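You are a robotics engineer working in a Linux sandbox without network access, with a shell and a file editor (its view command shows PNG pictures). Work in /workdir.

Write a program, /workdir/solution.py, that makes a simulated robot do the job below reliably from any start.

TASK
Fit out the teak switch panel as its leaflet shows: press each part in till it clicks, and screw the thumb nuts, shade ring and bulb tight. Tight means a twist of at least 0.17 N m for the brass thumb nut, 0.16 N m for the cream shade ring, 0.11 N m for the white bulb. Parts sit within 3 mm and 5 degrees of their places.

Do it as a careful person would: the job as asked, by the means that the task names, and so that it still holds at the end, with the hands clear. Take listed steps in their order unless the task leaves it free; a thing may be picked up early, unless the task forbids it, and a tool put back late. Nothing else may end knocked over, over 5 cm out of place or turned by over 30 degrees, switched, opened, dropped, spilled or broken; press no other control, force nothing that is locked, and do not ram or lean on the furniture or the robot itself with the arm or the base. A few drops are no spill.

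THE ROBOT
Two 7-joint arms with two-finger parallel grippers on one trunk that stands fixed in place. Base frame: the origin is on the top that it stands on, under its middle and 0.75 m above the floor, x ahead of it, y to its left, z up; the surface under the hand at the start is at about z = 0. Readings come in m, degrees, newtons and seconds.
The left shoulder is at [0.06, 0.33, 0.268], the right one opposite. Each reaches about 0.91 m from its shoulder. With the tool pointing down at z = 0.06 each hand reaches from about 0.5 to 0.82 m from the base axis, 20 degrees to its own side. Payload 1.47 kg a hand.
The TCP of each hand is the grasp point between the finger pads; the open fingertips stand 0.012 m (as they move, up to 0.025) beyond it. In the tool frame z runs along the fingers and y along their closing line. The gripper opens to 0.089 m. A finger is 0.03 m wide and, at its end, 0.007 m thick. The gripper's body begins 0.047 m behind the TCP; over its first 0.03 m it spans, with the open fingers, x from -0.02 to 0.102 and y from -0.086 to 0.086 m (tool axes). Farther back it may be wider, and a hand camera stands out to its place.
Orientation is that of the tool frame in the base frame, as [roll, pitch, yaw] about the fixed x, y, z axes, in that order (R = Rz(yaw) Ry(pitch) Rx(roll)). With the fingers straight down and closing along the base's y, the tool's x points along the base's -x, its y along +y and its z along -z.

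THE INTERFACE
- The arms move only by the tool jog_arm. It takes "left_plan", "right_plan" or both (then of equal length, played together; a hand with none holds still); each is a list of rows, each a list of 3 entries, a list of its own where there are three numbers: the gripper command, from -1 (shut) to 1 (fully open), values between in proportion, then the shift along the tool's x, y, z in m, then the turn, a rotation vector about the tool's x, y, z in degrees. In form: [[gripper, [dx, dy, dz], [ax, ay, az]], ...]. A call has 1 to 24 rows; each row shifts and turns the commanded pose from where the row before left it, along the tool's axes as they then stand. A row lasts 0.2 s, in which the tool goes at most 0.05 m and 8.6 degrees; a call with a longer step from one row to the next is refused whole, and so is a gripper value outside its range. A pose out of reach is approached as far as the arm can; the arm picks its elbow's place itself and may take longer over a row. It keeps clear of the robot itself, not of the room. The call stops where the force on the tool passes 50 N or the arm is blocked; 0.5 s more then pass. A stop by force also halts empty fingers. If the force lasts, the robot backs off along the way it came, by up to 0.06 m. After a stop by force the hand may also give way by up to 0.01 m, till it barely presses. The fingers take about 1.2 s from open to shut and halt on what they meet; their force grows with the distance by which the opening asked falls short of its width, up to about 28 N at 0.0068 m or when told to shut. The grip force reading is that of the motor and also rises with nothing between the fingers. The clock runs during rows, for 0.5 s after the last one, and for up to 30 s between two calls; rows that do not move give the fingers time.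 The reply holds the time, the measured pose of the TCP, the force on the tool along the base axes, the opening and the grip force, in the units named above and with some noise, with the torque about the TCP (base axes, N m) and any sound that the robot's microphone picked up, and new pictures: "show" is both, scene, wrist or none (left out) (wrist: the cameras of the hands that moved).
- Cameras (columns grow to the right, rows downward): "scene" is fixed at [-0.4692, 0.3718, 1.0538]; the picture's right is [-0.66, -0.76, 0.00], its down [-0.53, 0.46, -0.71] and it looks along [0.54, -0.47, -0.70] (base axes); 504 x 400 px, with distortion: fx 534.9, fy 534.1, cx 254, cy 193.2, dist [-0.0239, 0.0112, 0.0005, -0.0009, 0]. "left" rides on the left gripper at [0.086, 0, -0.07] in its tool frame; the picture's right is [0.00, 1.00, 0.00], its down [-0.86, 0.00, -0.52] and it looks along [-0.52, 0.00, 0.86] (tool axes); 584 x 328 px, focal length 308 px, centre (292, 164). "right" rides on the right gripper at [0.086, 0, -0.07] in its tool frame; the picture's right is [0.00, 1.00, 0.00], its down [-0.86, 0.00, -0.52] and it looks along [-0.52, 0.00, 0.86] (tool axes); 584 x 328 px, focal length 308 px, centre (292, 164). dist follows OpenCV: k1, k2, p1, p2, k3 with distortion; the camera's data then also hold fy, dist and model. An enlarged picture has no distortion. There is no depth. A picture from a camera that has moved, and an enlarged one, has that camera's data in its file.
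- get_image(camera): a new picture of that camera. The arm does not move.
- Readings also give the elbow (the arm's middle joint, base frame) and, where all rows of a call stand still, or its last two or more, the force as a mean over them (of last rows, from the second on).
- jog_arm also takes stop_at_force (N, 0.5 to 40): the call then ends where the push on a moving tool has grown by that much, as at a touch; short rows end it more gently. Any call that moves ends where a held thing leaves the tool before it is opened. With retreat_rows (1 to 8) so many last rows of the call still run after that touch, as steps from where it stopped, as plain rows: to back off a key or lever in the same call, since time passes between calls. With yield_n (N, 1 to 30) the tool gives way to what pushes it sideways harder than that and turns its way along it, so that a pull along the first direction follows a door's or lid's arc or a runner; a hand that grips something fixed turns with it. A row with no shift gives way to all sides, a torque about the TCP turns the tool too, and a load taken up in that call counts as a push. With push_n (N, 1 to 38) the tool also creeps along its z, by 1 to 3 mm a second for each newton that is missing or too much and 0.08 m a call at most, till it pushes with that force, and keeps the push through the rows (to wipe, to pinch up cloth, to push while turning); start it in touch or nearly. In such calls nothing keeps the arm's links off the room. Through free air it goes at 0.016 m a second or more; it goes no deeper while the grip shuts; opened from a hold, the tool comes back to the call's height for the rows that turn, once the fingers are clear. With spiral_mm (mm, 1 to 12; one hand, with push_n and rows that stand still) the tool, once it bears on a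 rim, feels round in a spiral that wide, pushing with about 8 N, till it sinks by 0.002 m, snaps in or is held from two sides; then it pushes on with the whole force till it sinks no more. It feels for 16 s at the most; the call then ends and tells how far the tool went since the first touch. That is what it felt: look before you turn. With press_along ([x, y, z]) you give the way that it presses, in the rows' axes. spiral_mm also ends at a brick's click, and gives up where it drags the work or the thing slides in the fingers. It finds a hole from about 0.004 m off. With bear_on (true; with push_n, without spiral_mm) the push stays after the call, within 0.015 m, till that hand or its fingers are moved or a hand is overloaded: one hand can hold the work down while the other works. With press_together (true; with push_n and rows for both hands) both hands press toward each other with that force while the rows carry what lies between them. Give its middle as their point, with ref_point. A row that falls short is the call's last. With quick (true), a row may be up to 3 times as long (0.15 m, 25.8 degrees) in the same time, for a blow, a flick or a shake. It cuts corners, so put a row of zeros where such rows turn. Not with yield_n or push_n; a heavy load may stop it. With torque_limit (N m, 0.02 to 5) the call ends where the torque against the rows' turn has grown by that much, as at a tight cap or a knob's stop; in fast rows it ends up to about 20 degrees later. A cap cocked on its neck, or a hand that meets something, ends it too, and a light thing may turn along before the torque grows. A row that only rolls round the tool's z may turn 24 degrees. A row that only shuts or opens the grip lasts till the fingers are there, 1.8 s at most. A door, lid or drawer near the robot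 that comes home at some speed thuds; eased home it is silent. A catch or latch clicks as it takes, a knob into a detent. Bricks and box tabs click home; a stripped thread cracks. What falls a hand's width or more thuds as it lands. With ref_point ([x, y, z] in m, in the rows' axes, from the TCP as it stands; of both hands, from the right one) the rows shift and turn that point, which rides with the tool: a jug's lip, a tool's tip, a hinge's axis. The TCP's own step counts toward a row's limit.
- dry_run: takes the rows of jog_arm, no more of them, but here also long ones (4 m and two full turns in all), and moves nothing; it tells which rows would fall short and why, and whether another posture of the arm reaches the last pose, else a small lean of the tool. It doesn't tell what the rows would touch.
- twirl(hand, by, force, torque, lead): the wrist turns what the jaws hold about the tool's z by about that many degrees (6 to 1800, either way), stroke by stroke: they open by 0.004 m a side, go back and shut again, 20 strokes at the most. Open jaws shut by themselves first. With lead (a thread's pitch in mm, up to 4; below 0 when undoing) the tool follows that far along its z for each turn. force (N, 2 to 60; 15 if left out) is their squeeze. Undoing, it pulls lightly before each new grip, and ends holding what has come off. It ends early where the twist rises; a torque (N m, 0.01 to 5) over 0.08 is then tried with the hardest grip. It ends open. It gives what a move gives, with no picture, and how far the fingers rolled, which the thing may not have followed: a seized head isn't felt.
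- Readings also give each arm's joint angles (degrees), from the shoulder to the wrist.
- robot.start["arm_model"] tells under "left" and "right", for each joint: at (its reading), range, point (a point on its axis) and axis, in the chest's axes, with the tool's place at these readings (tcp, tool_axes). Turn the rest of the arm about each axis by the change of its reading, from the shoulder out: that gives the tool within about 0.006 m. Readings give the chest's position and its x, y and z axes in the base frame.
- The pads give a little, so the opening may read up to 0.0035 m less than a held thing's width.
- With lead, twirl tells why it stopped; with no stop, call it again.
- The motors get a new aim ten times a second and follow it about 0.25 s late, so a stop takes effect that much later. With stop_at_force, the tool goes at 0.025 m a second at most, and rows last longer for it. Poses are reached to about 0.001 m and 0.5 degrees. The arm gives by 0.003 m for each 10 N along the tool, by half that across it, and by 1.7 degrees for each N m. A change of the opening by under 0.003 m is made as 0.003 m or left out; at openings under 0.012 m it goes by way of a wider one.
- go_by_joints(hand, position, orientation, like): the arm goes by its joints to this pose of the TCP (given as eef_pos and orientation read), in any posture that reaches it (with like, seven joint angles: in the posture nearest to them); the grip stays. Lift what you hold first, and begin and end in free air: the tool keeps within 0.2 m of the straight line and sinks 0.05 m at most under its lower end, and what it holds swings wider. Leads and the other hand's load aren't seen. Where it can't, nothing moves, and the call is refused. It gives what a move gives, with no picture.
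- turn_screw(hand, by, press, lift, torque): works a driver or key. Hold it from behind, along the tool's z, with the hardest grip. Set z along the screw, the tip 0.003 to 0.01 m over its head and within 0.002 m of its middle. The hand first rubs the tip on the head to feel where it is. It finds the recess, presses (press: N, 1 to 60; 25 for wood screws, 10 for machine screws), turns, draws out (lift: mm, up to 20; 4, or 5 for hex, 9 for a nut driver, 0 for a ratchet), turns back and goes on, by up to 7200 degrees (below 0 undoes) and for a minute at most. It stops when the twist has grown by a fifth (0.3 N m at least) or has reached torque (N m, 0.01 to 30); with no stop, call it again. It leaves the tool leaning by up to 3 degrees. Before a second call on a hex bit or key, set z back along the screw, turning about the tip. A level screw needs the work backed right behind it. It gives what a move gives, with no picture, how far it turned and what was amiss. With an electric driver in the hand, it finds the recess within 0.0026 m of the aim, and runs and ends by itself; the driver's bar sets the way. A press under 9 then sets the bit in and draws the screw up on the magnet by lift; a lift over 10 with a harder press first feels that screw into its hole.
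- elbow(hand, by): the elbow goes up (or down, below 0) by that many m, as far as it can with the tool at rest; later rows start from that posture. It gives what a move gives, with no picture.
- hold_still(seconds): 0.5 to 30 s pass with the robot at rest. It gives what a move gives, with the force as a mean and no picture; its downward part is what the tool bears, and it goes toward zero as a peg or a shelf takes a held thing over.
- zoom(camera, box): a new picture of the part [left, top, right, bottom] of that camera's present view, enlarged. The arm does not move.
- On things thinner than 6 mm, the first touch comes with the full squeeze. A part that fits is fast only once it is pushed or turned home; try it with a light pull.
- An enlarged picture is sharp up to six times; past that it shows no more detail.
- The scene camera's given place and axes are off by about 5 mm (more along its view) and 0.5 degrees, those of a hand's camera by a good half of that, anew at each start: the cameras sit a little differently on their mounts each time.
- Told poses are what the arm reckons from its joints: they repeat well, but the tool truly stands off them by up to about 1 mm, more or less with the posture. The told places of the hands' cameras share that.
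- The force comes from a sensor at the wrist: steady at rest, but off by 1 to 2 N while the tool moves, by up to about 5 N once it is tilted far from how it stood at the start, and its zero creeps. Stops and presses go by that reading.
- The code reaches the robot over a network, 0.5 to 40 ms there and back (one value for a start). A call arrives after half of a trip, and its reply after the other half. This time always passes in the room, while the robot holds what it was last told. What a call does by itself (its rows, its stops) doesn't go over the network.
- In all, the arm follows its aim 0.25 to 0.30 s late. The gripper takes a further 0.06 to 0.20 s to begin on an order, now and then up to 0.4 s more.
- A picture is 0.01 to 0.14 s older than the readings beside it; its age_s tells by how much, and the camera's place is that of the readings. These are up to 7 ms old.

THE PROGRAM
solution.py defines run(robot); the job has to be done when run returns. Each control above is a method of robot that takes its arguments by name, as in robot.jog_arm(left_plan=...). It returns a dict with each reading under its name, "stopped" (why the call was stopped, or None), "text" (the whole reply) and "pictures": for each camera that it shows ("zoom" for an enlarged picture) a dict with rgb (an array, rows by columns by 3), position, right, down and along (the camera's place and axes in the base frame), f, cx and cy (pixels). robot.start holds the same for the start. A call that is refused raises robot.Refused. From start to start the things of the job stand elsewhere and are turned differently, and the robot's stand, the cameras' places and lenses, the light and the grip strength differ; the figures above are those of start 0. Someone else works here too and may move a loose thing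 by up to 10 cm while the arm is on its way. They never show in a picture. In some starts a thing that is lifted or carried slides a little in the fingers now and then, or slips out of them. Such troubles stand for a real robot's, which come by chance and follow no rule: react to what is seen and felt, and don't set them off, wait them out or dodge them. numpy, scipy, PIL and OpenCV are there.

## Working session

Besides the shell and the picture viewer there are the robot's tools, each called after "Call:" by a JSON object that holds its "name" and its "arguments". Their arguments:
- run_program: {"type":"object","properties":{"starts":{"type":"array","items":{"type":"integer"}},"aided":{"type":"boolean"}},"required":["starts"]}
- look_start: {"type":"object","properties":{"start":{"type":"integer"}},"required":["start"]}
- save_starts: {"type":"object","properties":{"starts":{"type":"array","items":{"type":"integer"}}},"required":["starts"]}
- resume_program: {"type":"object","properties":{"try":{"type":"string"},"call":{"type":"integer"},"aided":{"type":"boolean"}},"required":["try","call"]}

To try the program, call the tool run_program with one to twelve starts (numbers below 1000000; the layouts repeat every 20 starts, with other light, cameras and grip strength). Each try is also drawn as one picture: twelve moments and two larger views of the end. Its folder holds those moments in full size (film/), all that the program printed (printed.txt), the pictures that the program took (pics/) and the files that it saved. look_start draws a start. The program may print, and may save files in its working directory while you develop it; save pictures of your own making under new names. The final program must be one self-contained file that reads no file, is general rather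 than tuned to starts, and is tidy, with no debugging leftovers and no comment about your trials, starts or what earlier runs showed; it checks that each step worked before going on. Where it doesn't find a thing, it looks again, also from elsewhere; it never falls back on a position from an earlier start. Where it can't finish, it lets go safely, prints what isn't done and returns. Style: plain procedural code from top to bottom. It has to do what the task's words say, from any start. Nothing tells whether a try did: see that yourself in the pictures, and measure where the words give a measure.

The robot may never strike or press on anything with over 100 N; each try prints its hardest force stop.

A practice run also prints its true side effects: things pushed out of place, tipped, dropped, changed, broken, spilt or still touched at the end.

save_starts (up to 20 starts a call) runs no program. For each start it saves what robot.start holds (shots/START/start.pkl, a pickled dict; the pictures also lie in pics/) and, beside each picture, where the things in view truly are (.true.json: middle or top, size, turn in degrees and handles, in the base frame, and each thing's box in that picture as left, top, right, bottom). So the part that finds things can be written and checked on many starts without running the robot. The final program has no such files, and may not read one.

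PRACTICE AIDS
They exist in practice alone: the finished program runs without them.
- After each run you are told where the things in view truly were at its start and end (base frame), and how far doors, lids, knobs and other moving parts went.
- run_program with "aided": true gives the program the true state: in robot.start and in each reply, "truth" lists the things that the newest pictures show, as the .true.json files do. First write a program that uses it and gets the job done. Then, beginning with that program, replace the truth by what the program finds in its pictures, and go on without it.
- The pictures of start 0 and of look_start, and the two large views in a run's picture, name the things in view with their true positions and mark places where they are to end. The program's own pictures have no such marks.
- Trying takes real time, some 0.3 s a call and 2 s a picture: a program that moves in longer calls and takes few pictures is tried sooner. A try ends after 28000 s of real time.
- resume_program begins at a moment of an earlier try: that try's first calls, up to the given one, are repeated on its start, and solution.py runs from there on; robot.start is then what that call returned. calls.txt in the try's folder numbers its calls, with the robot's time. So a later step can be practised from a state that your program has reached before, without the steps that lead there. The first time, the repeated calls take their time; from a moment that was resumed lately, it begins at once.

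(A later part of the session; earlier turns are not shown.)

View /tmp/s198.png

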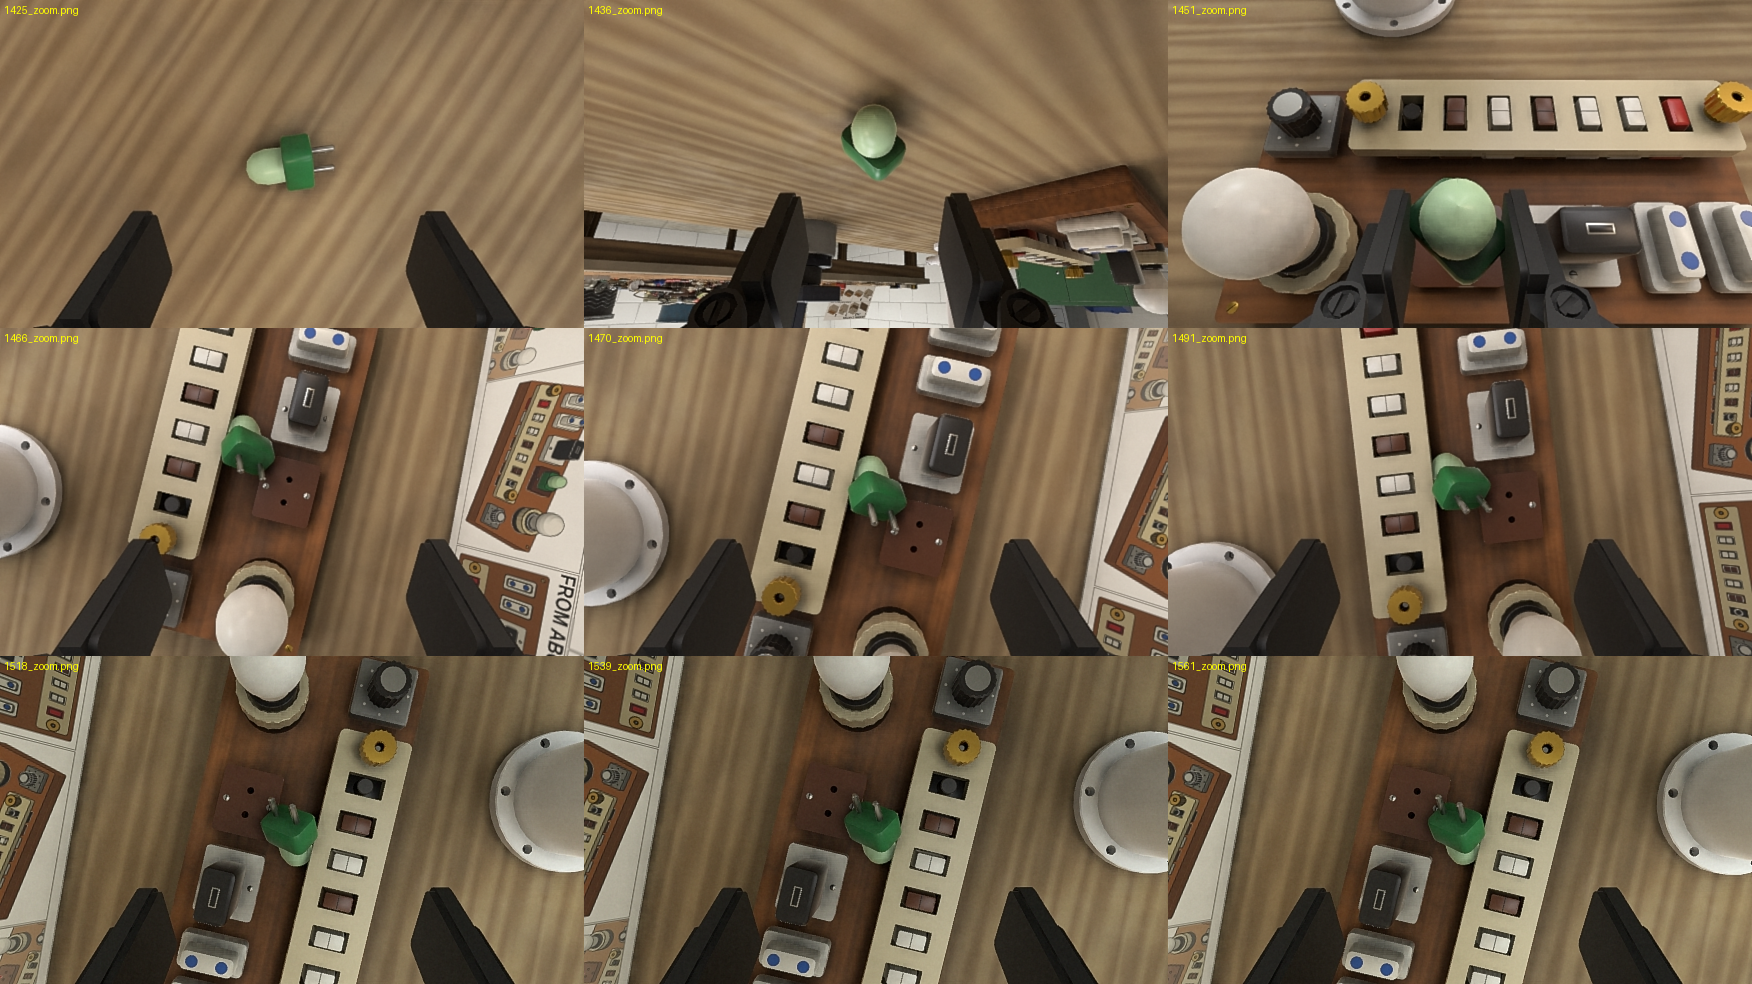

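View /tmp/last.png

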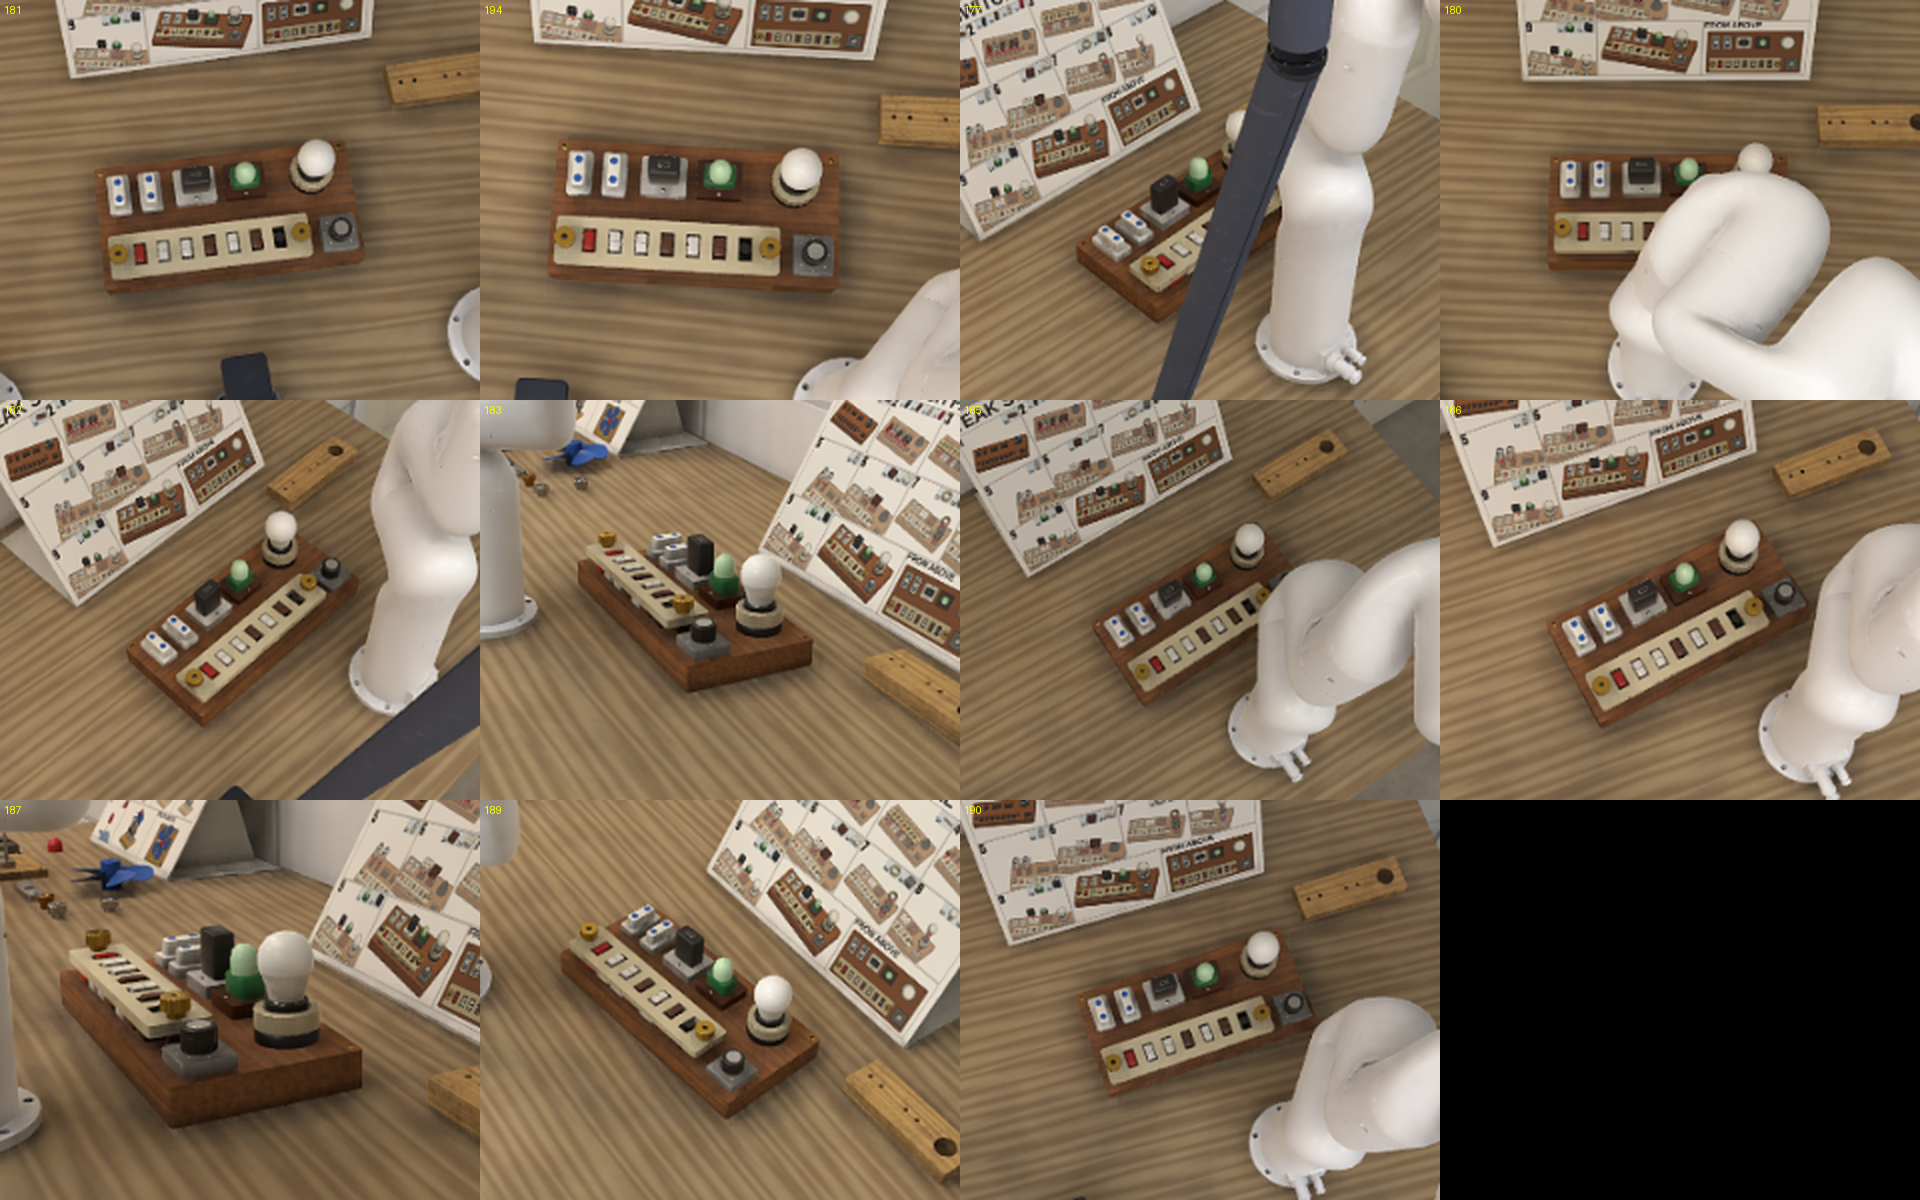

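```bash
cd /workdir/dev; sed -n 1,345p j0.py
```

```text
from l0 import *

# ---------------------------------------------------------------- taking and leaving parts

COLUMN_BERTH = 0.08


def still_held():
    held = state["held"]
    return abs(finger_gap(held["hand"]) - held["width"] + 0.001) < 0.005


def pick_up(thing, plan):
    """Makes sure that a part still lies before the hand, grips it, draws it clear of the columns and lifts it."""
    hand, name = plan["hand"], thing["kind"]
    state["misses"] += 1
    view = snap(hand)
    others = [other for other in state["things"] if other is not thing and other["kind"] != "clutter"]
    seen = rated(name, thing["pose"], [view], [covered(view, others, 1)], (7, 5, 4, 3, 2, 1.5), thing.get("tumbled"))
    moved, turned_by = np.linalg.norm(middle_of(seen) - middle_of(thing)), apart(seen["pose"], thing["pose"])[1]
    log("HOVER", name, f"sure {seen['sure']:.2f} share {seen['share']:.2f}", (middle_of(seen) - middle_of(thing)) * 1000, round(turned_by, 1))  # DEV
    if (seen["sure"] < 0.2 and seen["share"] < 0.6) or moved > 0.007 or (turned_by > 10 and KINDS[name]["turns"]):
        raise Setback(f"the {name} isn't as it was")
    thing["pose"] = seen["pose"]
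    tool = pick_pose(thing["pose"], plan)
    if not jog(hand, [tool @ shift(z=-0.032)], rest=0):
        raise Setback("the arm was stopped over a part")
    if not jog(hand, [tool], rest=0, stop_at_force=5):
        if apart(tool, tool_pose(hand))[0] > 0.003:
            jog(hand, [state["aim"][hand] @ shift(z=-0.05)])
            raise Setback(f"the fingers met something at the {name}")
        jog(hand, [raised(state["aim"][hand], 0.001)], rest=0)
    set_fingers(hand, 0)
    if abs(finger_gap(hand) - plan["width"] + 0.001) > 0.005:
        set_fingers(hand, max(plan["opening"], finger_gap(hand) + 0.006))
        rise(hand, 0.06)
        raise Setback(f"the fingers didn't get the {name}")
    forget([thing])
    state["misses"] = 0
    state["held"] = {"thing": thing, "hand": hand, "hold": plan["hold"], "width": plan["width"],
                     "rolls": plan.get("rolls", [0])}
    for shoulder in SHOULDER.values():
        offsets = (carried(thing["pose"], skin(thing["shape"])) - shoulder)[:, :2]
        nearest = offsets[np.linalg.norm(offsets, axis=1).argmin()]
        if np.linalg.norm(nearest) < COLUMN_BERTH:
            jog(hand, [shift(*nearest * (COLUMN_BERTH / np.linalg.norm(nearest) - 1), 0.008) @ state["aim"][hand]], pace=0.008)
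    if not rise(hand, 0.05) or not still_held():
        raise Setback(f"the {name} didn't come up")


def let_go(pose):
    """Opens the fingers a little, leaves the part at this pose and draws back."""
    held = state["held"]
    set_fingers(held["hand"], held["width"] + 0.008)
    held["thing"].update(pose=pose, guesses=[held["thing"]])
    state["things"].append(held["thing"])
    state["held"] = None
    rise(held["hand"], 0.06)


def sight_held():
    """A view of the held part, after which its place between the fingers and the tool's own pose are known."""
    hand = state["held"]["hand"]
    view = snap(hand)
    if not still_held() or fit_held(view) < 0.2:
        raise Setback("the part isn't seen between the fingers")
    return view


def room_for(goal):
    """Whether the held part can be left at this pose, as it now sits in the fingers."""
    held = state["held"]
    tool = raised(goal @ held["hold"], 0.0015)
    return np.isfinite(crowding(held["hand"], tool, held["width"] + 0.008, held["width"], surroundings()))


def set_down(goal):
    held = state["held"]
    hand = held["hand"]
    reach(hand, raised(goal @ held["hold"], 0.035), [goal @ held["hold"]])
    sight_held()
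    if not room_for(goal):
        raise Setback("the part has slid too far to be set down there")
    tool = goal @ held["hold"]
    if not jog(hand, [raised(tool, 0.035), raised(tool, 0.012)], rest=0):
        raise Setback("the arm was stopped over the table")
    jog(hand, [raised(tool, -0.004)], pace=0.002, rest=0, stop_at_force=3)
    if tool_pose(hand)[2, 3] > tool[2, 3] + 0.006:
        raise Setback("something lies where the part was to go")
    let_go(goal)


def put_aside():
    """Sets the held part down wherever there is room; if there is none, lowers it till it rests and lets go."""
    held = state["held"]
    thing = dict(held["thing"], pose=tool_pose(held["hand"]) @ inverse(held["hold"]))
    plans = [dict(held, rolls=[0], goal=shift(*spot) @ turn("z", angle) @ landing,
                  cost=cost + (slant(landing @ held["hold"]) / 30) ** 2)
             for spot, cost in free_spots(thing, middle_of(thing)) for landing in resting_poses(thing["kind"])
             for angle in range(0, 360, 30) if slant(landing @ held["hold"]) < 62]
    for plan in itertools.islice(cheapest_first(plans, *placing(surroundings())), 0, 40, 8):
        try:
            return set_down(plan["goal"])
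        except Setback:
            hold(held["hand"], 4)
            if not still_held():
                return note_loss()
            rise(held["hand"], 0.03)
    jog(held["hand"], [raised(tool_pose(held["hand"]), 0.005 - tool_pose(held["hand"])[2, 3])], pace=0.005, stop_at_force=3)
    let_go(tool_pose(held["hand"]) @ inverse(held["hold"]))


def note_astray(name):
    """From now on such a part is looked for at any slant, and until the next part is fitted also on the board."""
    state["fallen"].add(name)
    state["lost"].add(name)


def note_loss():
    """Remembers that the held part fell, and about where to look for it."""
    held = state["held"]
    place = tool_pose(held["hand"])[:2, 3]
    held["thing"].update(pose=shift(*place) @ RESTS[held["thing"]["kind"]][0][0], guesses=[held["thing"]], sure=0.9)
    state["things"].append(held["thing"])
    state["held"] = None
    note_astray(held["thing"]["kind"])


def recover():
    """After a setback: leaves the hand empty and in free air."""
    hand = state["busy"]
    if state["held"]:
        hold(hand, 6)
        if not still_held():
            note_loss()
    if tool_pose(hand)[2, 3] < 0.13:
        rise(hand, 0.04)
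    if state["held"]:
        put_aside()


def fingertip_places(thing, axes, way):
    """Where shut fingertips that stand so can begin to slide a thing this way, on its top or behind it. Each place
    comes with a cost for the risk that the thing tips or slips off."""
    points = carried(thing["pose"], thing["shape"]["points"])
    base = np.r_[middle_of(thing)[:2], points[:, 2].min()]
    points, fingers = points - base, carried(axes, gripper_points(0, 0)[0])
    height, foot = points[:, 2].max(), points[points[:, 2] < 0.0015]
    tip = fingers[fingers[:, 2] < fingers[:, 2].min() + MM].mean(0)
    fingers, on_top = fingers - tip, shift(*(base - tip + height * UP)) @ axes
    if not way.any():
        return [(on_top, True, 0)]
    lever, across = max((foot @ way).max(), MM), np.cross(UP, way)
    low = fingers[fingers[:, 2] < height - 0.003]
    front = low[low @ way > (low @ way).max() - 0.002]
    start = way * ((points @ way).min() - (low @ way).max() - 0.003) - across * (front @ across).mean() + 0.003 * UP
    places = [(shift(*(base - tip + start)) @ axes, False,
               1 + 4 * np.exp(-np.ptp(front @ across) / 0.01) + (front[:, 2].min() / lever) ** 2)]
    if abs(axes[2, 1]) < 0.01:
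        places += [(shift(*way * lever * share) @ on_top, True, slant(axes) / 5 + 2 * (height / lever) ** 2 + 20 * share)
                   for share in (0, 0.6)]
    return places


def fingertip_plans(thing, steps):
    """Ways to slide a thing with shut fingertips by one of these steps, or with no step to press on it, best first."""
    def room_among(obstacles):
        return remembering(lambda hand, tool: strain_at(hand, tool) + crowding(hand, raised(tool, 0.002), 0, 0, obstacles))

    room, room_later, plans = room_among(surroundings()), room_among(surroundings(thing)), []
    leans = [(0, 0), *itertools.product((10, 20, 30, 40, 50), range(0, 360, 45))]
    for way, same_way in itertools.groupby(steps, lambda step: tuple((step[0] / (np.linalg.norm(step[0]) or 1)).round(3))):
        same_way = list(same_way)
        for bearing, (tilt, roll) in itertools.product(range(0, 360, 30), leans):
            axes = turn("z", bearing) @ turn("y", tilt) @ turn("z", roll) @ turn("x", 180)
            plans += [{"hand": hand, "tool": tool, "on top": on_top, "step": step,
                       "cost": cost + risk + (tilt / 20) ** 2 + (hand != state["busy"])}
                      for tool, on_top, risk in fingertip_places(thing, axes, np.array(way))
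                      for step, cost in same_way for hand in state["calibrated"]]
    return cheapest_first(plans, lambda plan: room(plan["hand"], plan["tool"]), lambda plan: max(
        room_later(plan["hand"], shift(*plan["step"] * share) @ plan["tool"]) for share in (0.5, 1)))


def touch(thing, tried, steps=((np.zeros(3), 0),)):
    """Sets shut fingertips on the top of a thing, or behind it. Returns the plan by which they came."""
    plans = (plan for plan in fingertip_plans(thing, steps) if not tried_before(tried, plan["hand"], plan["tool"]))
    for plan in itertools.islice(plans, 16):
        hand, tool = plan["hand"], plan["tool"]
        tried.append((hand, tool))
        use(hand)
        set_fingers(hand, 0)
        work = [raised(tool, 0.008) @ shift(z=-0.05), raised(tool, 0.008), tool, shift(*plan["step"]) @ tool]
        if attainable(hand, *work) and travel(hand, work[0], work[1:]):
            jog(hand, [work[1], raised(tool, -0.004 * plan["on top"])], pace=0.004, rest=0, stop_at_force=4)
            if above(hand, tool) < 0.005:
                return plan
            rise(hand, 0.05)
    raise Setback(f"no fingertip gets to the {thing['kind']}")


def drag_steps(thing):
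    """Steps by which a thing can slide to where it has more room, each with the cost of taking it up from there. One that
    has fallen against a column may glance off its round foot."""
    others = [{"shape": shape, "pose": pose} for shape, pose in surroundings(thing)]
    others = [other for other in others if gap_between(thing, other, 0.15) < 0.15]
    reaches = np.array([0.03 if other["shape"]["high"][2] > 0.1 else 0.01 for other in others])
    choices = grasps(thing["kind"], thing["pose"], thing["pose"], HANDS, GENTLE)
    now, steps = np.array([gap_between(thing, other, 0.15) for other in others]), []
    glancing = [0.008 * (other["shape"] is COLUMN and thing["kind"] in state["fallen"]) for other in others]
    for angle in range(0, 360, 30 if thing["kind"] in PARTS else 15):
        for length in (0.01, 0.016, 0.022, 0.03, 0.045, 0.06, 0.08, 0.1):
            step = turn("z", angle)[:3, 0] * length
            moved = dict(thing, pose=shift(*step) @ thing["pose"])
            later = np.array([gap_between(moved, other, 0.15) for other in others])
            if np.any(later < np.minimum(now - 0.0005, 0.005) - glancing) or (step[0] < 0 and middle_of(moved)[0] < 0.05):
                break
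            gain = np.sum(reaches * (np.exp(-now / reaches) - np.exp(-later / reaches))) - 0.02 * length
            if gain > 0 or length > 0.04:
                pick = next(cheapest_first(choices, *picking(moved["pose"], surroundings(thing))), None)
                steps += [(step, (1.5 * pick["cost"] if pick else 25) - 200 * gain)] if pick or gain > 0 else []
    return steps


def drag_clear(thing, tried):
    """Slides a thing away from what hems it in."""
    state["misses"] = 0
    plan = touch(thing, tried, drag_steps(thing))
    hand, end = plan["hand"], shift(*plan["step"]) @ state["aim"][plan["hand"]]
    log("DRAG", thing["kind"], hand, plan["step"], round(slant(plan["tool"])), plan["on top"])  # DEV
    if plan["on top"]:
        push(hand, 6, 3)
        jog(hand, [end], pace=0.005, push_n=6, press_along=(-tool_pose(hand)[2, :3]).tolist())
        state["aim"][hand] = tool_pose(hand)
    else:
        jog(hand, [end], pace=0.005, stop_at_force=6)
        jog(hand, [shift(*plan["step"] * -0.004 / np.linalg.norm(plan["step"])) @ state["aim"][hand]])
    rise(hand, 0.04)
    thing["pose"] = shift(*plan["step"]) @ thing["pose"]


# ---------------------------------------------------------------- fitting parts to the board


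def find_board_again():
    board = the("board")
    view = view_of(middle_of(board), 0.33)
    fits = [board_fit(view, pose, (4, 3, 2, 1.5, 1, 1)) for pose in guesses_at("board", view, view["centre"], 130)
            if apart(pose, board["pose"])[1] < 60]
    share, pose = max(fits, key=lambda fit: fit[0], default=(0, None))
    if share <= 0.3:
        raise Setback("the board isn't to be seen")
    move_board(pose)


def line_up(seat):
    """Brings the held part just over its seat, by what the hand's camera shows of both. Returns the tool's pose home."""
    held = state["held"]
    hand, entry = held["hand"], KINDS[held["thing"]["kind"]]["entry"] * MM
    near = False
    for _ in range(6):
        home = the("board")["pose"] @ seat @ held["hold"]
        if not near:
            reach(hand, raised(home, entry + 0.03), [home @ turn("z", roll) for roll in held["rolls"]])
        view = sight_held()
        near = follow_board(view)
        if not near:
            find_board_again()
            continue
        home = the("board")["pose"] @ seat @ held["hold"]
        off_axis = np.linalg.norm(held["hold"][:2, 3]) > 0.003 or slant(home) > 4
        if not room_for(the("board")["pose"] @ seat) or (off_axis and len(held["rolls"]) > 1):
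            raise Setback("the part has slid too far for its seat")
        over = raised(home, entry + 0.007)
        distance, angle = apart(over, view["tool"])
        log("LINE", (over[:3, 3] - view["tool"][:3, 3]) * 1000, round(angle, 2))  # DEV
        if distance < 0.002 and angle < 1.5:
            return home
        level = raised(over, max(0, view["tool"][2, 3] - over[2, 3]))
        if not in_reach(hand, [level, home]) or not jog(hand, [level, over], pace=0.012):
            raise Setback("the arm can't get to the seat")
    raise Setback("the part can't be lined up")


def above(hand, home):
    return tool_pose(hand)[2, 3] - home[2, 3]


def lower(home, rim, force):
    """Lowers the held part till it bears; on the rim, it feels round for the way in. Tells whether it is past the rim."""
    hand = state["held"]["hand"]
    jog(hand, [raised(home, above(hand, home)), raised(home, -0.002)], pace=0.003, rest=0, stop_at_force=force / 2 + 1)
    heights = [np.inf, above(hand, home)]
    for _ in range(6):
        push(hand, force)
        heights.append(above(hand, home))
        if heights[-1] <= rim or heights[-3] - heights[-1] < 0.0025:
            break
    log("LOW", (tool_pose(hand)[:3, 3] - home[:3, 3]) * 1000)  # DEV
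    if above(hand, home) > rim:
        push(hand, force, 10, spiral_mm=3)
        log("SPIRAL", (tool_pose(hand)[:3, 3] - home[:3, 3]) * 1000)  # DEV
    return above(hand, home) <= rim


def height_seen(thing):
    """How far a part stands above its seat, as the busy hand's camera sees it; None if it isn't seen there."""
    view = snap(state["busy"])
    forget([thing])
    follow_board(view)
    thing["pose"] = the("board")["pose"] @ thing["seat"]
    fits = [fit_shape(thing["shape"], raised(thing["pose"], height * MM), [view], (0.3, 0.3, 3, 0, 0, 0), surroundings()[3:])
            for height in (0, 3, 6, 10)]
    state["things"].append(thing)
    pose, share = max(fits, key=lambda fit: fit[1])
    log("SEEN", thing["kind"], [(round((f[0][2, 3] - thing["pose"][2, 3]) * 1000, 1), round(float(f[1]), 2)) for f in fits])  # DEV
    return pose[2, 3] - thing["pose"][2, 3] if share > 0.25 else None


def leave_seated(seat, fast):
    thing = state["held"]["thing"]
    thing.update(seat=seat, fast=fast)
    let_go(the("board")["pose"] @ seat)
    return thing


def press_in(seat, home):
    """Presses the held part into its seat till it clicks. Returns it once it is in; if it isn't, it is still held."""
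    hand, kind = state["held"]["hand"], KINDS[state["held"]["thing"]["kind"]]
    clicks = state["clicks"]
    if not lower(home, kind["entry"] * MM - 0.004, 12) and state["clicks"] == clicks:
        return None
    for force in (19, 26, 26, 33):
        if state["clicks"] == clicks:
            push(hand, force)
    log("PRESSED", (tool_pose(hand)[:3, 3] - home[:3, 3]) * 1000, state["clicks"] - clicks)  # DEV
    if state["clicks"] == clicks:
        foot = inverse(the("board")["pose"] @ seat) @ sight_held()["tool"] @ inverse(state["held"]["hold"])
        log("FOOT", foot[:3, 3] * 1000, slant(foot @ turn("x", 180)))  # DEV
        if foot[2, 3] > 0.003 and (np.linalg.norm(foot[:2, 3]) > 0.004 or slant(foot @ turn("x", 180)) > 7):
            return None
    return leave_seated(seat, state["clicks"] > clicks)


def lay_on(seat, home):
    """Lays the held strip over the modules and studs. Returns it once it lies flat; if it doesn't, it is still held."""
```

```bash
cd /workdir/dev; sed -n 345,676p j0.py
```

```text
    """Lays the held strip over the modules and studs. Returns it once it lies flat; if it doesn't, it is still held."""
    held = state["held"]
    if not lower(home, 0.003, 10):
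        return None
    corners = carried(sight_held()["tool"] @ inverse(held["hold"]), held["thing"]["shape"]["points"])
    log("LAID", (corners[:, 2].max() - seat[2, 3] - held["thing"]["shape"]["high"][2]) * 1000)  # DEV
    if corners[:, 2].max() > seat[2, 3] + held["thing"]["shape"]["high"][2] + 0.005:
        return None
    return leave_seated(seat, True)


def screw_tight(hand, thing, home):
    """Turns the part between the fingers stroke by stroke, from where the tool stands down to home. Tells whether the
    twist rose to what was asked."""
    pitch, torque, squeeze, length = KINDS[thing["kind"]]["thread"]
    height = min(above(hand, home), length * MM)
    for _ in range(int((length / pitch + 3) * 360 / STROKE)):
        reply = call("twirl", hand=hand, by=STROKE, force=squeeze, torque=torque, lead=pitch)
        state["aim"][hand], state["grip"][hand] = tool_pose(hand), grip_command(finger_gap(hand))
        if reply["stopped"]:
            log("SCREWED", (tool_pose(hand)[:3, 3] - home[:3, 3]) * 1000, reply["stopped"], thing.get("wound"))  # DEV
            return "torque asked for" in reply["stopped"]
        thing["wound"] = thing.get("wound", 0) + pitch * STROKE / 360 / length
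        height = max(0, height - pitch * MM * STROKE / 360)
        if not jog(hand, [raised(home, height)]):
            break
    return False


def is_down(thing, height):
    """Whether a part has gone all the way: by the share of its thread that it has run down, or by the height seen."""
    return thing.get("wound", 0) > 0.8 or (height or 0) < 0.003


def screw_on(seat, home):
    """Screws the held part on. Returns it once it is on its thread; if it isn't, it is still held."""
    hand, thing = state["held"]["hand"], state["held"]["thing"]
    kind = KINDS[thing["kind"]]
    if not lower(home, min(kind["thread"][3] + 3, kind["entry"] - 4.3) * MM, 6):
        return None
    if above(hand, home) < -0.003:
        raise Setback(f"the {thing['kind']} doesn't take its thread")
    foot = tool_pose(hand) @ inverse(state["held"]["hold"])
    tight = screw_tight(hand, thing, shift(*foot[:2, 3], home[2, 3]) @ turn("z", heading(home[:, 0])) @ turn("x", 180))
    leave_seated(seat, False)
    thing["fast"] = is_down(thing, height_seen(thing)) and tight
    return thing


def install(seat):
    """Puts the held part on its seat. Tells whether it is fast there."""
    held = state["held"]
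    kind = KINDS[held["thing"]["kind"]]
    method = screw_on if "thread" in kind else lay_on if "deck" in kind else press_in
    for _ in range(3):
        if method(seat, line_up(seat)):
            return held["thing"]["fast"]
        rise(held["hand"], 0.03)
    raise Setback(f"the {held['thing']['kind']} doesn't go in")


def press_home(thing, tried):
    """Presses on a seated part with the fingertips."""
    clicks = state["clicks"]
    plan = touch(thing, tried)
    hand = plan["hand"]
    for force in (20, 28, 36):
        if state["clicks"] == clicks:
            push(hand, force, 8)
    log("TOP", above(hand, plan["tool"]) * 1000, state["clicks"] - clicks)  # DEV
    rise(hand, 0.06)
    set_fingers(hand, WIDEST)
    return state["clicks"] > clicks


def screw_home(thing, tried):
    """Takes a seated part between the fingers again and screws it on."""
    name, seat = thing["kind"], thing["pose"]
    plans = cheapest_first(seat_grasps(name, seat, seat), *placing(surroundings(thing)))
    plan = next((plan for plan in plans if not tried_before(tried, plan["hand"], plan["goal"] @ plan["hold"])), None)
    if not plan:
        raise Setback(f"no hand gets at the {name}")
    hand, home = plan["hand"], plan["goal"] @ plan["hold"]
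    tried.append((hand, home))
    use(hand)
    set_fingers(hand, plan["width"] + 0.012)
    reach(hand, raised(home, 0.05), [home, home @ turn("z", STROKE)])
    height = height_seen(thing)
    home = thing["pose"] @ inverse(seat) @ home
    down = height is not None and jog(hand, [raised(home, 0.05), raised(home, max(0, height))], stop_at_force=5)
    tight = down and screw_tight(hand, thing, home)
    rise(hand, 0.06)
    return tight


def make_fast(thing, tried):
    """Another go at a part that is on its seat but not fast. If it isn't seen there, it counts as loose again."""
    done = (screw_home if "thread" in KINDS[thing["kind"]] else press_home)(thing, tried)
    height = height_seen(thing)
    if height is None and not done:
        del thing["seat"]
        note_astray(thing["kind"])
    thing["fast"] = done and is_down(thing, height)
    return thing["fast"]


# ---------------------------------------------------------------- the job


def nearness(thing):
    """How likely it is, by where a thing lies, that it belongs to this job and not to other work further along."""
    x, y, _ = middle_of(thing) - middle_of(the("board"))
    return np.exp(-(np.hypot(x, y) / 0.8) ** 4 - (max(y, 0) / 0.6) ** 8)


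def promise(thing, name):
    """How likely a thing that was seen is a part of this kind."""
    alike = KINDS[thing["kind"]]["colour"] == KINDS[name]["colour"]
    return nearness(thing) * max([guess["sure"] for guess in thing["guesses"] if guess["kind"] == name], default=0.1 * alike)


def locate_strip():
    strip = the("cover strip")
    views = [look_at(middle_of(strip), 0.3)] if strip else []
    if strip and strip["sure"] > 0.6:
        return strip
    forget([strip])
    strip = find_flat("cover strip", views) or find_flat("cover strip", survey_views())
    if not strip:
        raise Unseen("the cover strip isn't to be seen")
    state["things"].append(strip)
    look_at(middle_of(strip), 0.3)
    return strip


def locate(name):
    """A loose part of this kind, just seen from near. Where it isn't as last seen, the search grows wider. Only an oblique
    view tells which way up a small part has fallen."""
    if name == "cover strip":
        return locate_strip()
    for search in range(2):
        if search:
            note_astray(name)
            take_stock(survey_views(), work_zone())
        tried = []
        for _ in range(4):
            likely = [thing for thing in loose_parts() if promise(thing, name) > 0.05
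                      and all(np.linalg.norm(middle_of(thing) - place) > 0.015 for place in tried)]
            if not likely:
                break
            tried.append(middle_of(max(likely, key=lambda thing: promise(thing, name))))
            look_at(tried[-1], oblique=name in state["fallen"] and KINDS[name]["shape"]["radius"] < SMALL)
            there = [thing for thing in loose_parts() if np.linalg.norm(middle_of(thing) - tried[-1]) < 0.07]
            log("LOOK", name, tried[-1], [(t["kind"], round(float(t["sure"]), 2), round(float(t["pose"][2, 2]), 1), np.round((middle_of(t) - tried[-1]) * 1000).tolist(), [(g["kind"], round(float(g["sure"]), 2)) for g in t["guesses"] if g["kind"] != t["kind"]][:1]) for t in there])  # DEV
            found = [thing for thing in there if thing["kind"] == name and promise(thing, name) > 0.3]
            if found:
                return max(found, key=lambda thing: thing["sure"] - 3 * np.linalg.norm(middle_of(thing) - tried[-1]))
            look_at(tried[-1], 0.36)
    remote = [thing for thing in loose_parts() if thing["kind"] == name and thing["sure"] > 0.53]
    if not remote:
        raise Unseen(f"no {name} is to be seen")
    return max(remote, key=lambda thing: promise(thing, name))


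def wanted_parts():
    """The loose things that are likeliest to be the parts still missing on the board; others are left alone."""
    wanted = []
    for name in PARTS:
        missing = sum(kind == name for step in STEPS for kind, _ in step)
        missing -= sum(thing["kind"] == name and "seat" in thing for thing in state["things"])
        wanted += sorted((thing for thing in loose_parts() if thing["kind"] == name),
                         key=lambda thing: -promise(thing, name))[:missing]
    return wanted


def tried_before(tried, hand, tool):
    return any(hand == other_one and apart(tool, other)[0] < 0.006 and apart(tool, other)[1] < 8 for other_one, other in tried)


def untried(plans, thing, tried):
    """Those plans that don't take or leave the part much as one that was tried before."""
    return (plan for plan in plans if not tried_before(tried, plan["hand"], pick_pose(thing["pose"], plan))
            and not tried_before(tried, plan["hand"], plan["goal"] @ plan["hold"]))


def approach(plans, thing, tried):
    """Takes the open hand to a part by the first of these plans that the robot reckons it can go through with. Returns
    that plan; None if there is none, or if the fingers keep missing, as at a part that leans on something."""
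    for plan in itertools.islice(untried(plans, thing, tried), 16 if state["misses"] < 2 else 0):
        hand, tool, later = plan["hand"], pick_pose(thing["pose"], plan), plan["goal"] @ plan["hold"]
        use(hand)
        if abs(finger_gap(hand) - plan["opening"]) > 0.004:
            set_fingers(hand, plan["opening"])
        state["grip"][hand] = grip_command(plan["opening"])
        onward = attainable(hand, raised(later, 0.05), *(later @ turn("z", roll) for roll in plan.get("rolls", [0])))
        tried.append((hand, tool if onward else later))
        log("REHEARSED", hand, round(plan["cost"], 1), onward)  # DEV
        if onward and attainable(hand, tool) and travel(hand, tool @ shift(z=-BACK), [tool, raised(tool, 0.03)]):
            return plan
    return None


def slide_board(seat, tried):
    """Takes the board by its lamp holder and slides it a little, so that a hand can work upright at a seat."""
    board = the("board")
    step = min((upright_step(hand, seat) for hand in state["calibrated"]), key=np.linalg.norm)
    plans = [dict(grasp, goal=shift(*step) @ board["pose"])
             for grasp in grasps("board", board["pose"], board["pose"], state["calibrated"], GENTLE)]
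    plan = approach(cheapest_first(plans, *picking(board["pose"], surroundings()), *placing(trunk())), board, tried)
    if not plan or np.linalg.norm(step) > 0.04 or not follow_board(snap(plan["hand"])):
        raise Setback("the board can't be brought within reach")
    hand, tool = plan["hand"], board["pose"] @ plan["hold"]
    log("SLIDE", hand, step, round(slant(tool)))  # DEV
    if jog(hand, [tool @ shift(z=-0.032)], rest=0) and jog(hand, [tool], stop_at_force=5):
        set_fingers(hand, 0)
        jog(hand, [shift(*step) @ tool], pace=0.004, stop_at_force=15)
        set_fingers(hand, plan["opening"])
        move_board(shift(*(tool_pose(hand) - tool)[:2, 3]) @ board["pose"])
    rise(hand, 0.07)
    if not follow_board(snap(hand)):
        find_board_again()


def move_away(thing, tried, instead=None):
    """Takes a part that is in the way to a free spot. If it can't be gripped, it is dragged, or another thing instead."""
    look_at(middle_of(thing))
    thing = min(loose_parts(), key=lambda other: np.linalg.norm(middle_of(other) - middle_of(thing)), default=None)
    if not any(thing is other for other in wanted_parts()):
        raise Setback("what was in the way isn't there now")
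    plan = approach(ferry_plans(thing, None, free_spots(thing, middle_of(thing))), thing, tried)
    if not plan:
        return drag_clear(instead or thing, tried)
    log_plan("AWAY", thing, plan)  # DEV
    pick_up(thing, plan)
    set_down(plan["goal"])


def in_the_way(thing, seat, spots, others, tried):
    """The one among other parts that keeps the hand from a plan that would else be good; None if there is none."""
    plans = itertools.chain(direct_plans(thing, seat, STEEP, others), ferry_plans(thing, seat, spots, others))
    plan = next(untried(plans, thing, tried), None)
    if not plan:
        return None
    points = np.vstack([carried(tool, hand_points(plan["opening"]))
                        for tool in (pick_pose(thing["pose"], plan), plan["goal"] @ plan["hold"])])
    rooms = [clearance(points, [(other["shape"], other["pose"])], 0.1) for other in others]
    return others[np.argmin(rooms)] if min(rooms, default=1) < 0.004 else None


def work_on(name, place, tried):
    """Makes the next move toward fitting a part: clears its way, shifts it to where it can be held well, or fits it.
    Tells whether it is now fitted."""
    board = the("board")["pose"]
    seat = board @ shift(*np.array(place) * MM)
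    if "thread" in KINDS[name] and not screwing_hands(seat, 0.011):
        slide_board(seat, tried)
        return False
    for thing in state["things"]:
        if thing["kind"] == name and "seat" in thing and np.allclose(thing["seat"][:3, 3], np.array(place) * MM):
            return make_fast(thing, tried)
    thing = locate(name)
    others = [other for other in wanted_parts() if other is not thing]
    for other in others:
        on_strip = name == "cover strip" and gap_between(other, thing) < 0.003
        if on_strip or gap_between(other, dict(thing, pose=raised(seat, 0.015))) < 0.002:
            move_away(other, tried, thing if on_strip else None)
            return False
    spots = free_spots(thing, seat[:3, 3]) if name in PARTS else []
    plan = (approach(direct_plans(thing, seat, GENTLE), thing, tried) or approach(ferry_plans(thing, seat, spots), thing, tried)
            or approach(direct_plans(thing, seat, STEEP), thing, tried))
    if not plan:
        hindrance = in_the_way(thing, seat, spots, others, tried)
        if hindrance:
            move_away(hindrance, tried)
            return False
        plan = approach(ferry_plans(thing, None, spots), thing, tried)
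    if not plan:
        drag_clear(thing, tried)
        tried.clear()
        return False
    log_plan("PLAN", thing, plan)  # DEV
    pick_up(thing, plan)
    tried.append((plan["hand"], plan["goal"] @ plan["hold"]))
    if plan["seating"]:
        return install(inverse(board) @ plan["goal"])
    set_down(plan["goal"])
    return False


def fit_part(name, place):
    """Fits one part, beginning afresh after each setback. Tells whether it sits."""
    tried, patience = [], 16
    while patience > 0:
        patience -= 1
        try:
            if work_on(name, place, tried):
                state["lost"] = {thing["kind"] for thing in wanted_parts() if lies_over(the("board"), middle_of(thing))}
                return True
        except (Setback, state["robot"].Refused) as trouble:
            print(f"{name}: {trouble}")
            log("SETBACK", name, trouble)  # DEV
            patience -= 4 * isinstance(trouble, Unseen)
            recover()
    return False


def run(robot):
    state.update(robot=robot, reading=robot.start)
    for hand in HANDS:
        state["aim"][hand], state["grip"][hand] = tool_pose(hand), 1.0
        state["mount"][hand] = inverse(tool_pose(hand)) @ told_camera(robot.start["pictures"][hand])
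    undone = [part for step in STEPS for part in step]
    try:
        survey()
        log_things()  # DEV
        for step in STEPS:
            for part in step:
                log("=====", part, round(state["reading"]["clock"]), round(time.process_time()))  # DEV
                if fit_part(*part):
                    undone.remove(part)
            if any(part in undone for part in step):
                break
    except (Setback, robot.Refused) as trouble:
        print("Stopped:", trouble)
    finally:  # DEV
        dump()  # DEV
    for hand in HANDS:
        try:
            park(hand)
        except (Setback, robot.Refused):
            rise(hand, 0.1)
    print("Not done: " + ", ".join(name for name, _ in undone) if undone else "All parts are fitted.")
```

```bash
cd /workdir/dev; for f in free_spots travel reach placing resting_poses cheapest_first crowding rise attainable jog surroundings strain_at hold; do python3 - "$f" <<'E'
import sys,re,glob
n=sys.argv[1]
for f in "g1 r0 k1 p0 c0 v0 d0 l0".split():
    s=open(f+'.py').read()
    m=re.search(r'^def '+n+r'\(.*?(?=^\S)',s[0:]+'\nX',re.S|re.M)
    if m:
        i=m.start(); j=re.search(r'\n\n\n',s[i:]+'\n\n\n').start()
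        print('#',f); print(s[i:i+j]); print()
E
done; cat mk.sh; sed -n 1,60p x5.py
```

```text
# d0
def free_spots(thing, towards):
    """Places on bare table, well apart, where a part could be set down, each with a cost."""
    free = state["bare"] & state["top"] & (CELLS[..., 0] > 0.1) & (CELLS[..., 0] < 0.56)
    free = grown(grown(free, 1), -1)
    for other in state["things"]:
        free &= ~footprint(other) if other is not thing else True
    room = cv2.distanceTransform(np.pad(free, 1).astype(np.uint8), cv2.DIST_L2, 3)[1:-1, 1:-1] * CELL
    room -= thing["shape"]["radius"]
    awkward = np.min([np.abs(np.linalg.norm(CELLS[..., :2] - SHOULDER[hand][:2], axis=2) - 0.36) for hand in HANDS], 0)
    cost = 3 * np.exp(-room / 0.025) + (awkward / 0.15) ** 2 + 2 * np.linalg.norm(CELLS[..., :2] - towards[:2], axis=2)
    cost[(room < 0.008) | near_cells(middle_of(thing), 0.03)] = np.inf
    spots = []
    while len(spots) < 12 and np.isfinite(cost.min()):
        cell = np.unravel_index(cost.argmin(), cost.shape)
        spots.append((CELLS[cell], cost[cell]))
        cost[near_cells(CELLS[cell], 0.08)] = np.inf
    return spots

# c0
def travel(hand, goal, after=(), lowest=0.0):
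    """Takes the tool, and what it holds, over all that stands on the table to a pose in free air from which it can go
    on through some more poses. Tells whether it got there."""
    points = own_points(hand)
    there = easiest_posture(hand, goal, easiest_posture(hand, after[0]) if after else None)
    if not there:
        return False
    if np.abs(there["joints"] - joint_angles(hand)).max() < 30 and go_straight(hand, goal, after, points):
        return True
    over = swing_over(hand, there, points, lowest)
    if not over:
        log("TRAVEL no swing")  # DEV
        straighten(hand)
        over = swing_over(hand, there, points, lowest)
    if not over or go_straight(hand, goal, after, points):
        return bool(over)
    log("TRAVEL no descent")  # DEV
    return (over["tool"] is not goal and swing_clear(hand, over, there, points) and by_joints(hand, there)
            and go_straight(hand, goal, after, points))

# c0
def reach(hand, goal, after=()):
    if not travel(hand, goal, after):
        raise Setback("there is no way for the arm")

# c0
def placing(obstacles):
    """Two tests for grasps with a goal: the arm's strain there, and the room for the fingers to let go. An arm that is
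    folded up can't press."""
    room = remembering(lambda hand, tool, width: crowding(hand, tool, width + 0.008, width, obstacles))

    def tools(plan):
        return [plan["goal"] @ plan["hold"] @ turn("z", roll) for roll in plan.get("rolls", [0])]

    def strain(plan):
        posture = posture_at(plan["hand"], tools(plan)[0])
        folded = np.exp(-max(posture["slack"], 0) / 0.005) if posture and plan.get("seating") else 0
        return strain_at(plan["hand"], *tools(plan)) + 6 * folded
    return strain, lambda plan: max(room(plan["hand"], tool, plan["width"]) for tool in tools(plan))

# c0
def resting_poses(name):
    """One pose for each side that a part can lie on; a plug doesn't stand on its pins."""
    poses = [rest @ alike for rest, _ in RESTS[name] for alike in alike_turns(name)
             if rest[2, 2] < 0.9 or "plug" not in KINDS[name]]
    return list({(pose[2, :3].round(2) + 0.0).tobytes(): pose for pose in reversed(poses)}.values())

# c0
def cheapest_first(entries, *tests):
    """Yields the entries, cheapest first. Each test adds to an entry's cost, and is only made when it matters."""
    queue = [(entry["cost"], number, 0, entry) for number, entry in enumerate(entries)]
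    heapq.heapify(queue)
    while queue:
        cost, number, done, entry = heapq.heappop(queue)
        if done == len(tests):
            yield dict(entry, cost=cost)
        else:
            cost += tests[done](entry)
            if np.isfinite(cost):
                heapq.heappush(queue, (cost, number, done + 1, entry))

# c0
def crowding(hand, tool, opening, width, obstacles):
    """The cost of standing at this pose, the fingers opened round a thing of some width: 0 with room all round,
    infinite where something would be hit or where the robot keeps its hands from itself."""
    spare = berth(hand, tool, opening)
    posture = easiest_posture(hand, tool) if spare > -0.002 else None
    if posture is None:
        return np.inf
    fingers, bulk = (carried(tool, points) for points in gripper_points(opening, width))
    arm = forearm(posture)
    near = clearance(fingers, obstacles, 0.008)
    far = min(clearance(bulk, obstacles, 0.04), bulk[:, 2].min(), arm[:, 2].min() - 0.06,
              clearance(arm, obstacles[3:], 0.1) - 0.06, np.linalg.norm(arm[:, :2], axis=1).min() - 0.06)
    if near < 0.0008 or fingers[:, 2].min() < 0.001 or far < 0.004:
        return np.inf
    behind = max(0, 0.02 - posture["wrist"][0]) * (abs(posture["wrist"][1]) < SHOULDER["left"][1])
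    return 4 * np.exp(-near / 0.0015) + 3 * np.exp(-far / 0.012) + 5 * np.exp(-spare / 0.007) + 60 * behind

# c0
def rise(hand, height):
    """Lifts the tool by the first way that the robot's own body leaves open; if there is none, only till it touches."""
    start = state["aim"][hand]
    for goal in poses_over(hand, start, height):
        if links_clear(hand, poses_between(start, [start, goal], 0.02, 8)) and in_reach(hand, [goal]):
            return jog(hand, [goal])
    log("RISE guarded")  # DEV
    return jog(hand, [raised(start, height)], stop_at_force=5)

# r0
def attainable(hand, *poses):
    """Whether the arm has some posture, clear of the robot, for each of these poses."""
    return all("no clear posture" not in rehearse(hand, [pose]) for pose in poses)

# r0
def jog(hand, poses, pace=0.045, rest=1, **options):
    """Moves the tool through the poses and makes up for a small miss; tells whether it got to the last one."""
    if not play(hand, poses, pace, rest, **options):
        return False
    for again in (not options, not options, False):
        distance, angle = apart(poses[-1], tool_pose(hand))
        if not again or (distance < 0.002 and angle < 1.2) or "leant on" in state["reading"]["text"]:
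            break
        log("SETTLE", round(distance, 4), round(angle, 1))  # DEV
        hold(hand, 1)
        state["aim"][hand] = tool_pose(hand)
        if not play(hand, poses[-1:], 0.01, 1):
            return False
    return distance < 0.003 and angle < 2

# c0
def surroundings(*without):
    """Shapes and poses of all that is known to stand on the table, and of the unseen room round it."""
    return trunk() + UNSEEN + [(thing["shape"], thing["pose"]) for thing in state["things"]
                               if not any(thing is other for other in without)]

# c0
def strain_at(hand, *tools):
    """The greatest strain at some poses; infinite if one is out of reach or the wrist must unwind between them."""
    postures = [posture_at(hand, tool) for tool in tools]
    if not all(postures) or np.ptp([posture["joints"][6] for posture in postures]) > 150:
        return np.inf
    return max(posture["strain"] for posture in postures)

# r0
def hold(hand, count=2, **options):
    reply = call("jog_arm", **{hand + "_plan": still_rows(hand, count)}, **options)
    if options:
        state["aim"][hand] = tool_pose(hand)
    return reply

#!/bin/bash
cd /workdir/dev
cat g1.py r0.py k1.py p0.py c0.py v0.py d0.py l0.py j0.py x5.py $@ | grep -v '^from [a-z][0-9] import' | grep -v DEVONLY > ../solution.py
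python3 -m py_compile ../solution.py; python3 -m pyflakes ../solution.py 2>/dev/null | head
import pickle,time
np.set_printoptions(precision=3,suppress=True,linewidth=200,legacy='1.25')
LOG=open('log.txt','w')
def log(*a): print(*a,file=LOG,flush=True)
def trace(control,a):
    r=state['reading']
    h=a.get('hand') or ('left' if 'left_plan' in a else 'right')
    extra=[l[:330] for l in r['text'].split('\n') if not l.startswith(('left_','right_','chest','clock','stops so')) and 'joints allow' not in l and 'force on the tool changed' not in l]
    f=lambda v,n=1:' '.join(f'{x:.{n}f}' for x in v)
    opt={k:v for k,v in a.items() if k not in('hand','left_plan','right_plan','position','orientation','like','press_along')}
    log(f"  t{r['clock']:.0f}",control[:3],h[0],f(np.array(r[h+'_eef_pos'])*1000),'|',f(r[h+'_orientation']),'F',f(r[h+'_wrist_force']),'T',f(r[h+'_wrist_torque'],2),'g',r[h+'_finger_gap'],r[h+'_grasp_force'],'q',f(r[h+'_joint angles'],0),opt or '','STOP' if r['stopped'] else '',extra or '')
SHOTS=[]
def brief(t): return {k:(v if k!='shape' else v['points'] if t['kind'] not in KINDS else None) for k,v in t.items() if k!='guesses'}
def keep_shot(reply,view):
    held=state['held']; picture=dict(reply['pictures']['zoom'],truth=reply.get('truth'))
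    if not SHOTS: log('KEYS',list(reply))
    SHOTS.append(dict({k:v for k,v in picture.items() if k!='rgb'},hand=view['hand'],tool=view['tool'],gap=finger_gap(view['hand']),mount=dict(state['mount']),tint=dict(state['table tint']),lost=list(state['lost']),
        things=[brief(t) for t in state['things']],held=held and dict(held,thing=brief(held['thing'])),clock=state['reading']['clock']))
    log('SHOT',len(SHOTS)-1)
    if len(SHOTS)%10==0: dump()
def dump(): pickle.dump((SHOTS,{k:state.get(k) for k in('bare','top','calibrated','told mount')}),open('shots.pkl','wb'))
def log_plan(tag,th,p): log(tag,th['kind'],p['hand'],f"seat {p['seating']} c{p['cost']:.1f} w{p['width']*1000:.0f} o{p['opening']*1000:.0f} s{slant(pick_pose(th['pose'],p)):.0f}/{slant(p['goal']@p['hold']):.0f} a{p['askew']}",middle_of(th),p['goal'][:3,3])
def log_things():
    for t in state['things']: log('THING',t['kind'],middle_of(t),round(t['pose'][2,2],1),round(t.get('sure',0),2),(t['shape']['high']-t['shape']['low']) if t['kind'] not in KINDS else '')
```

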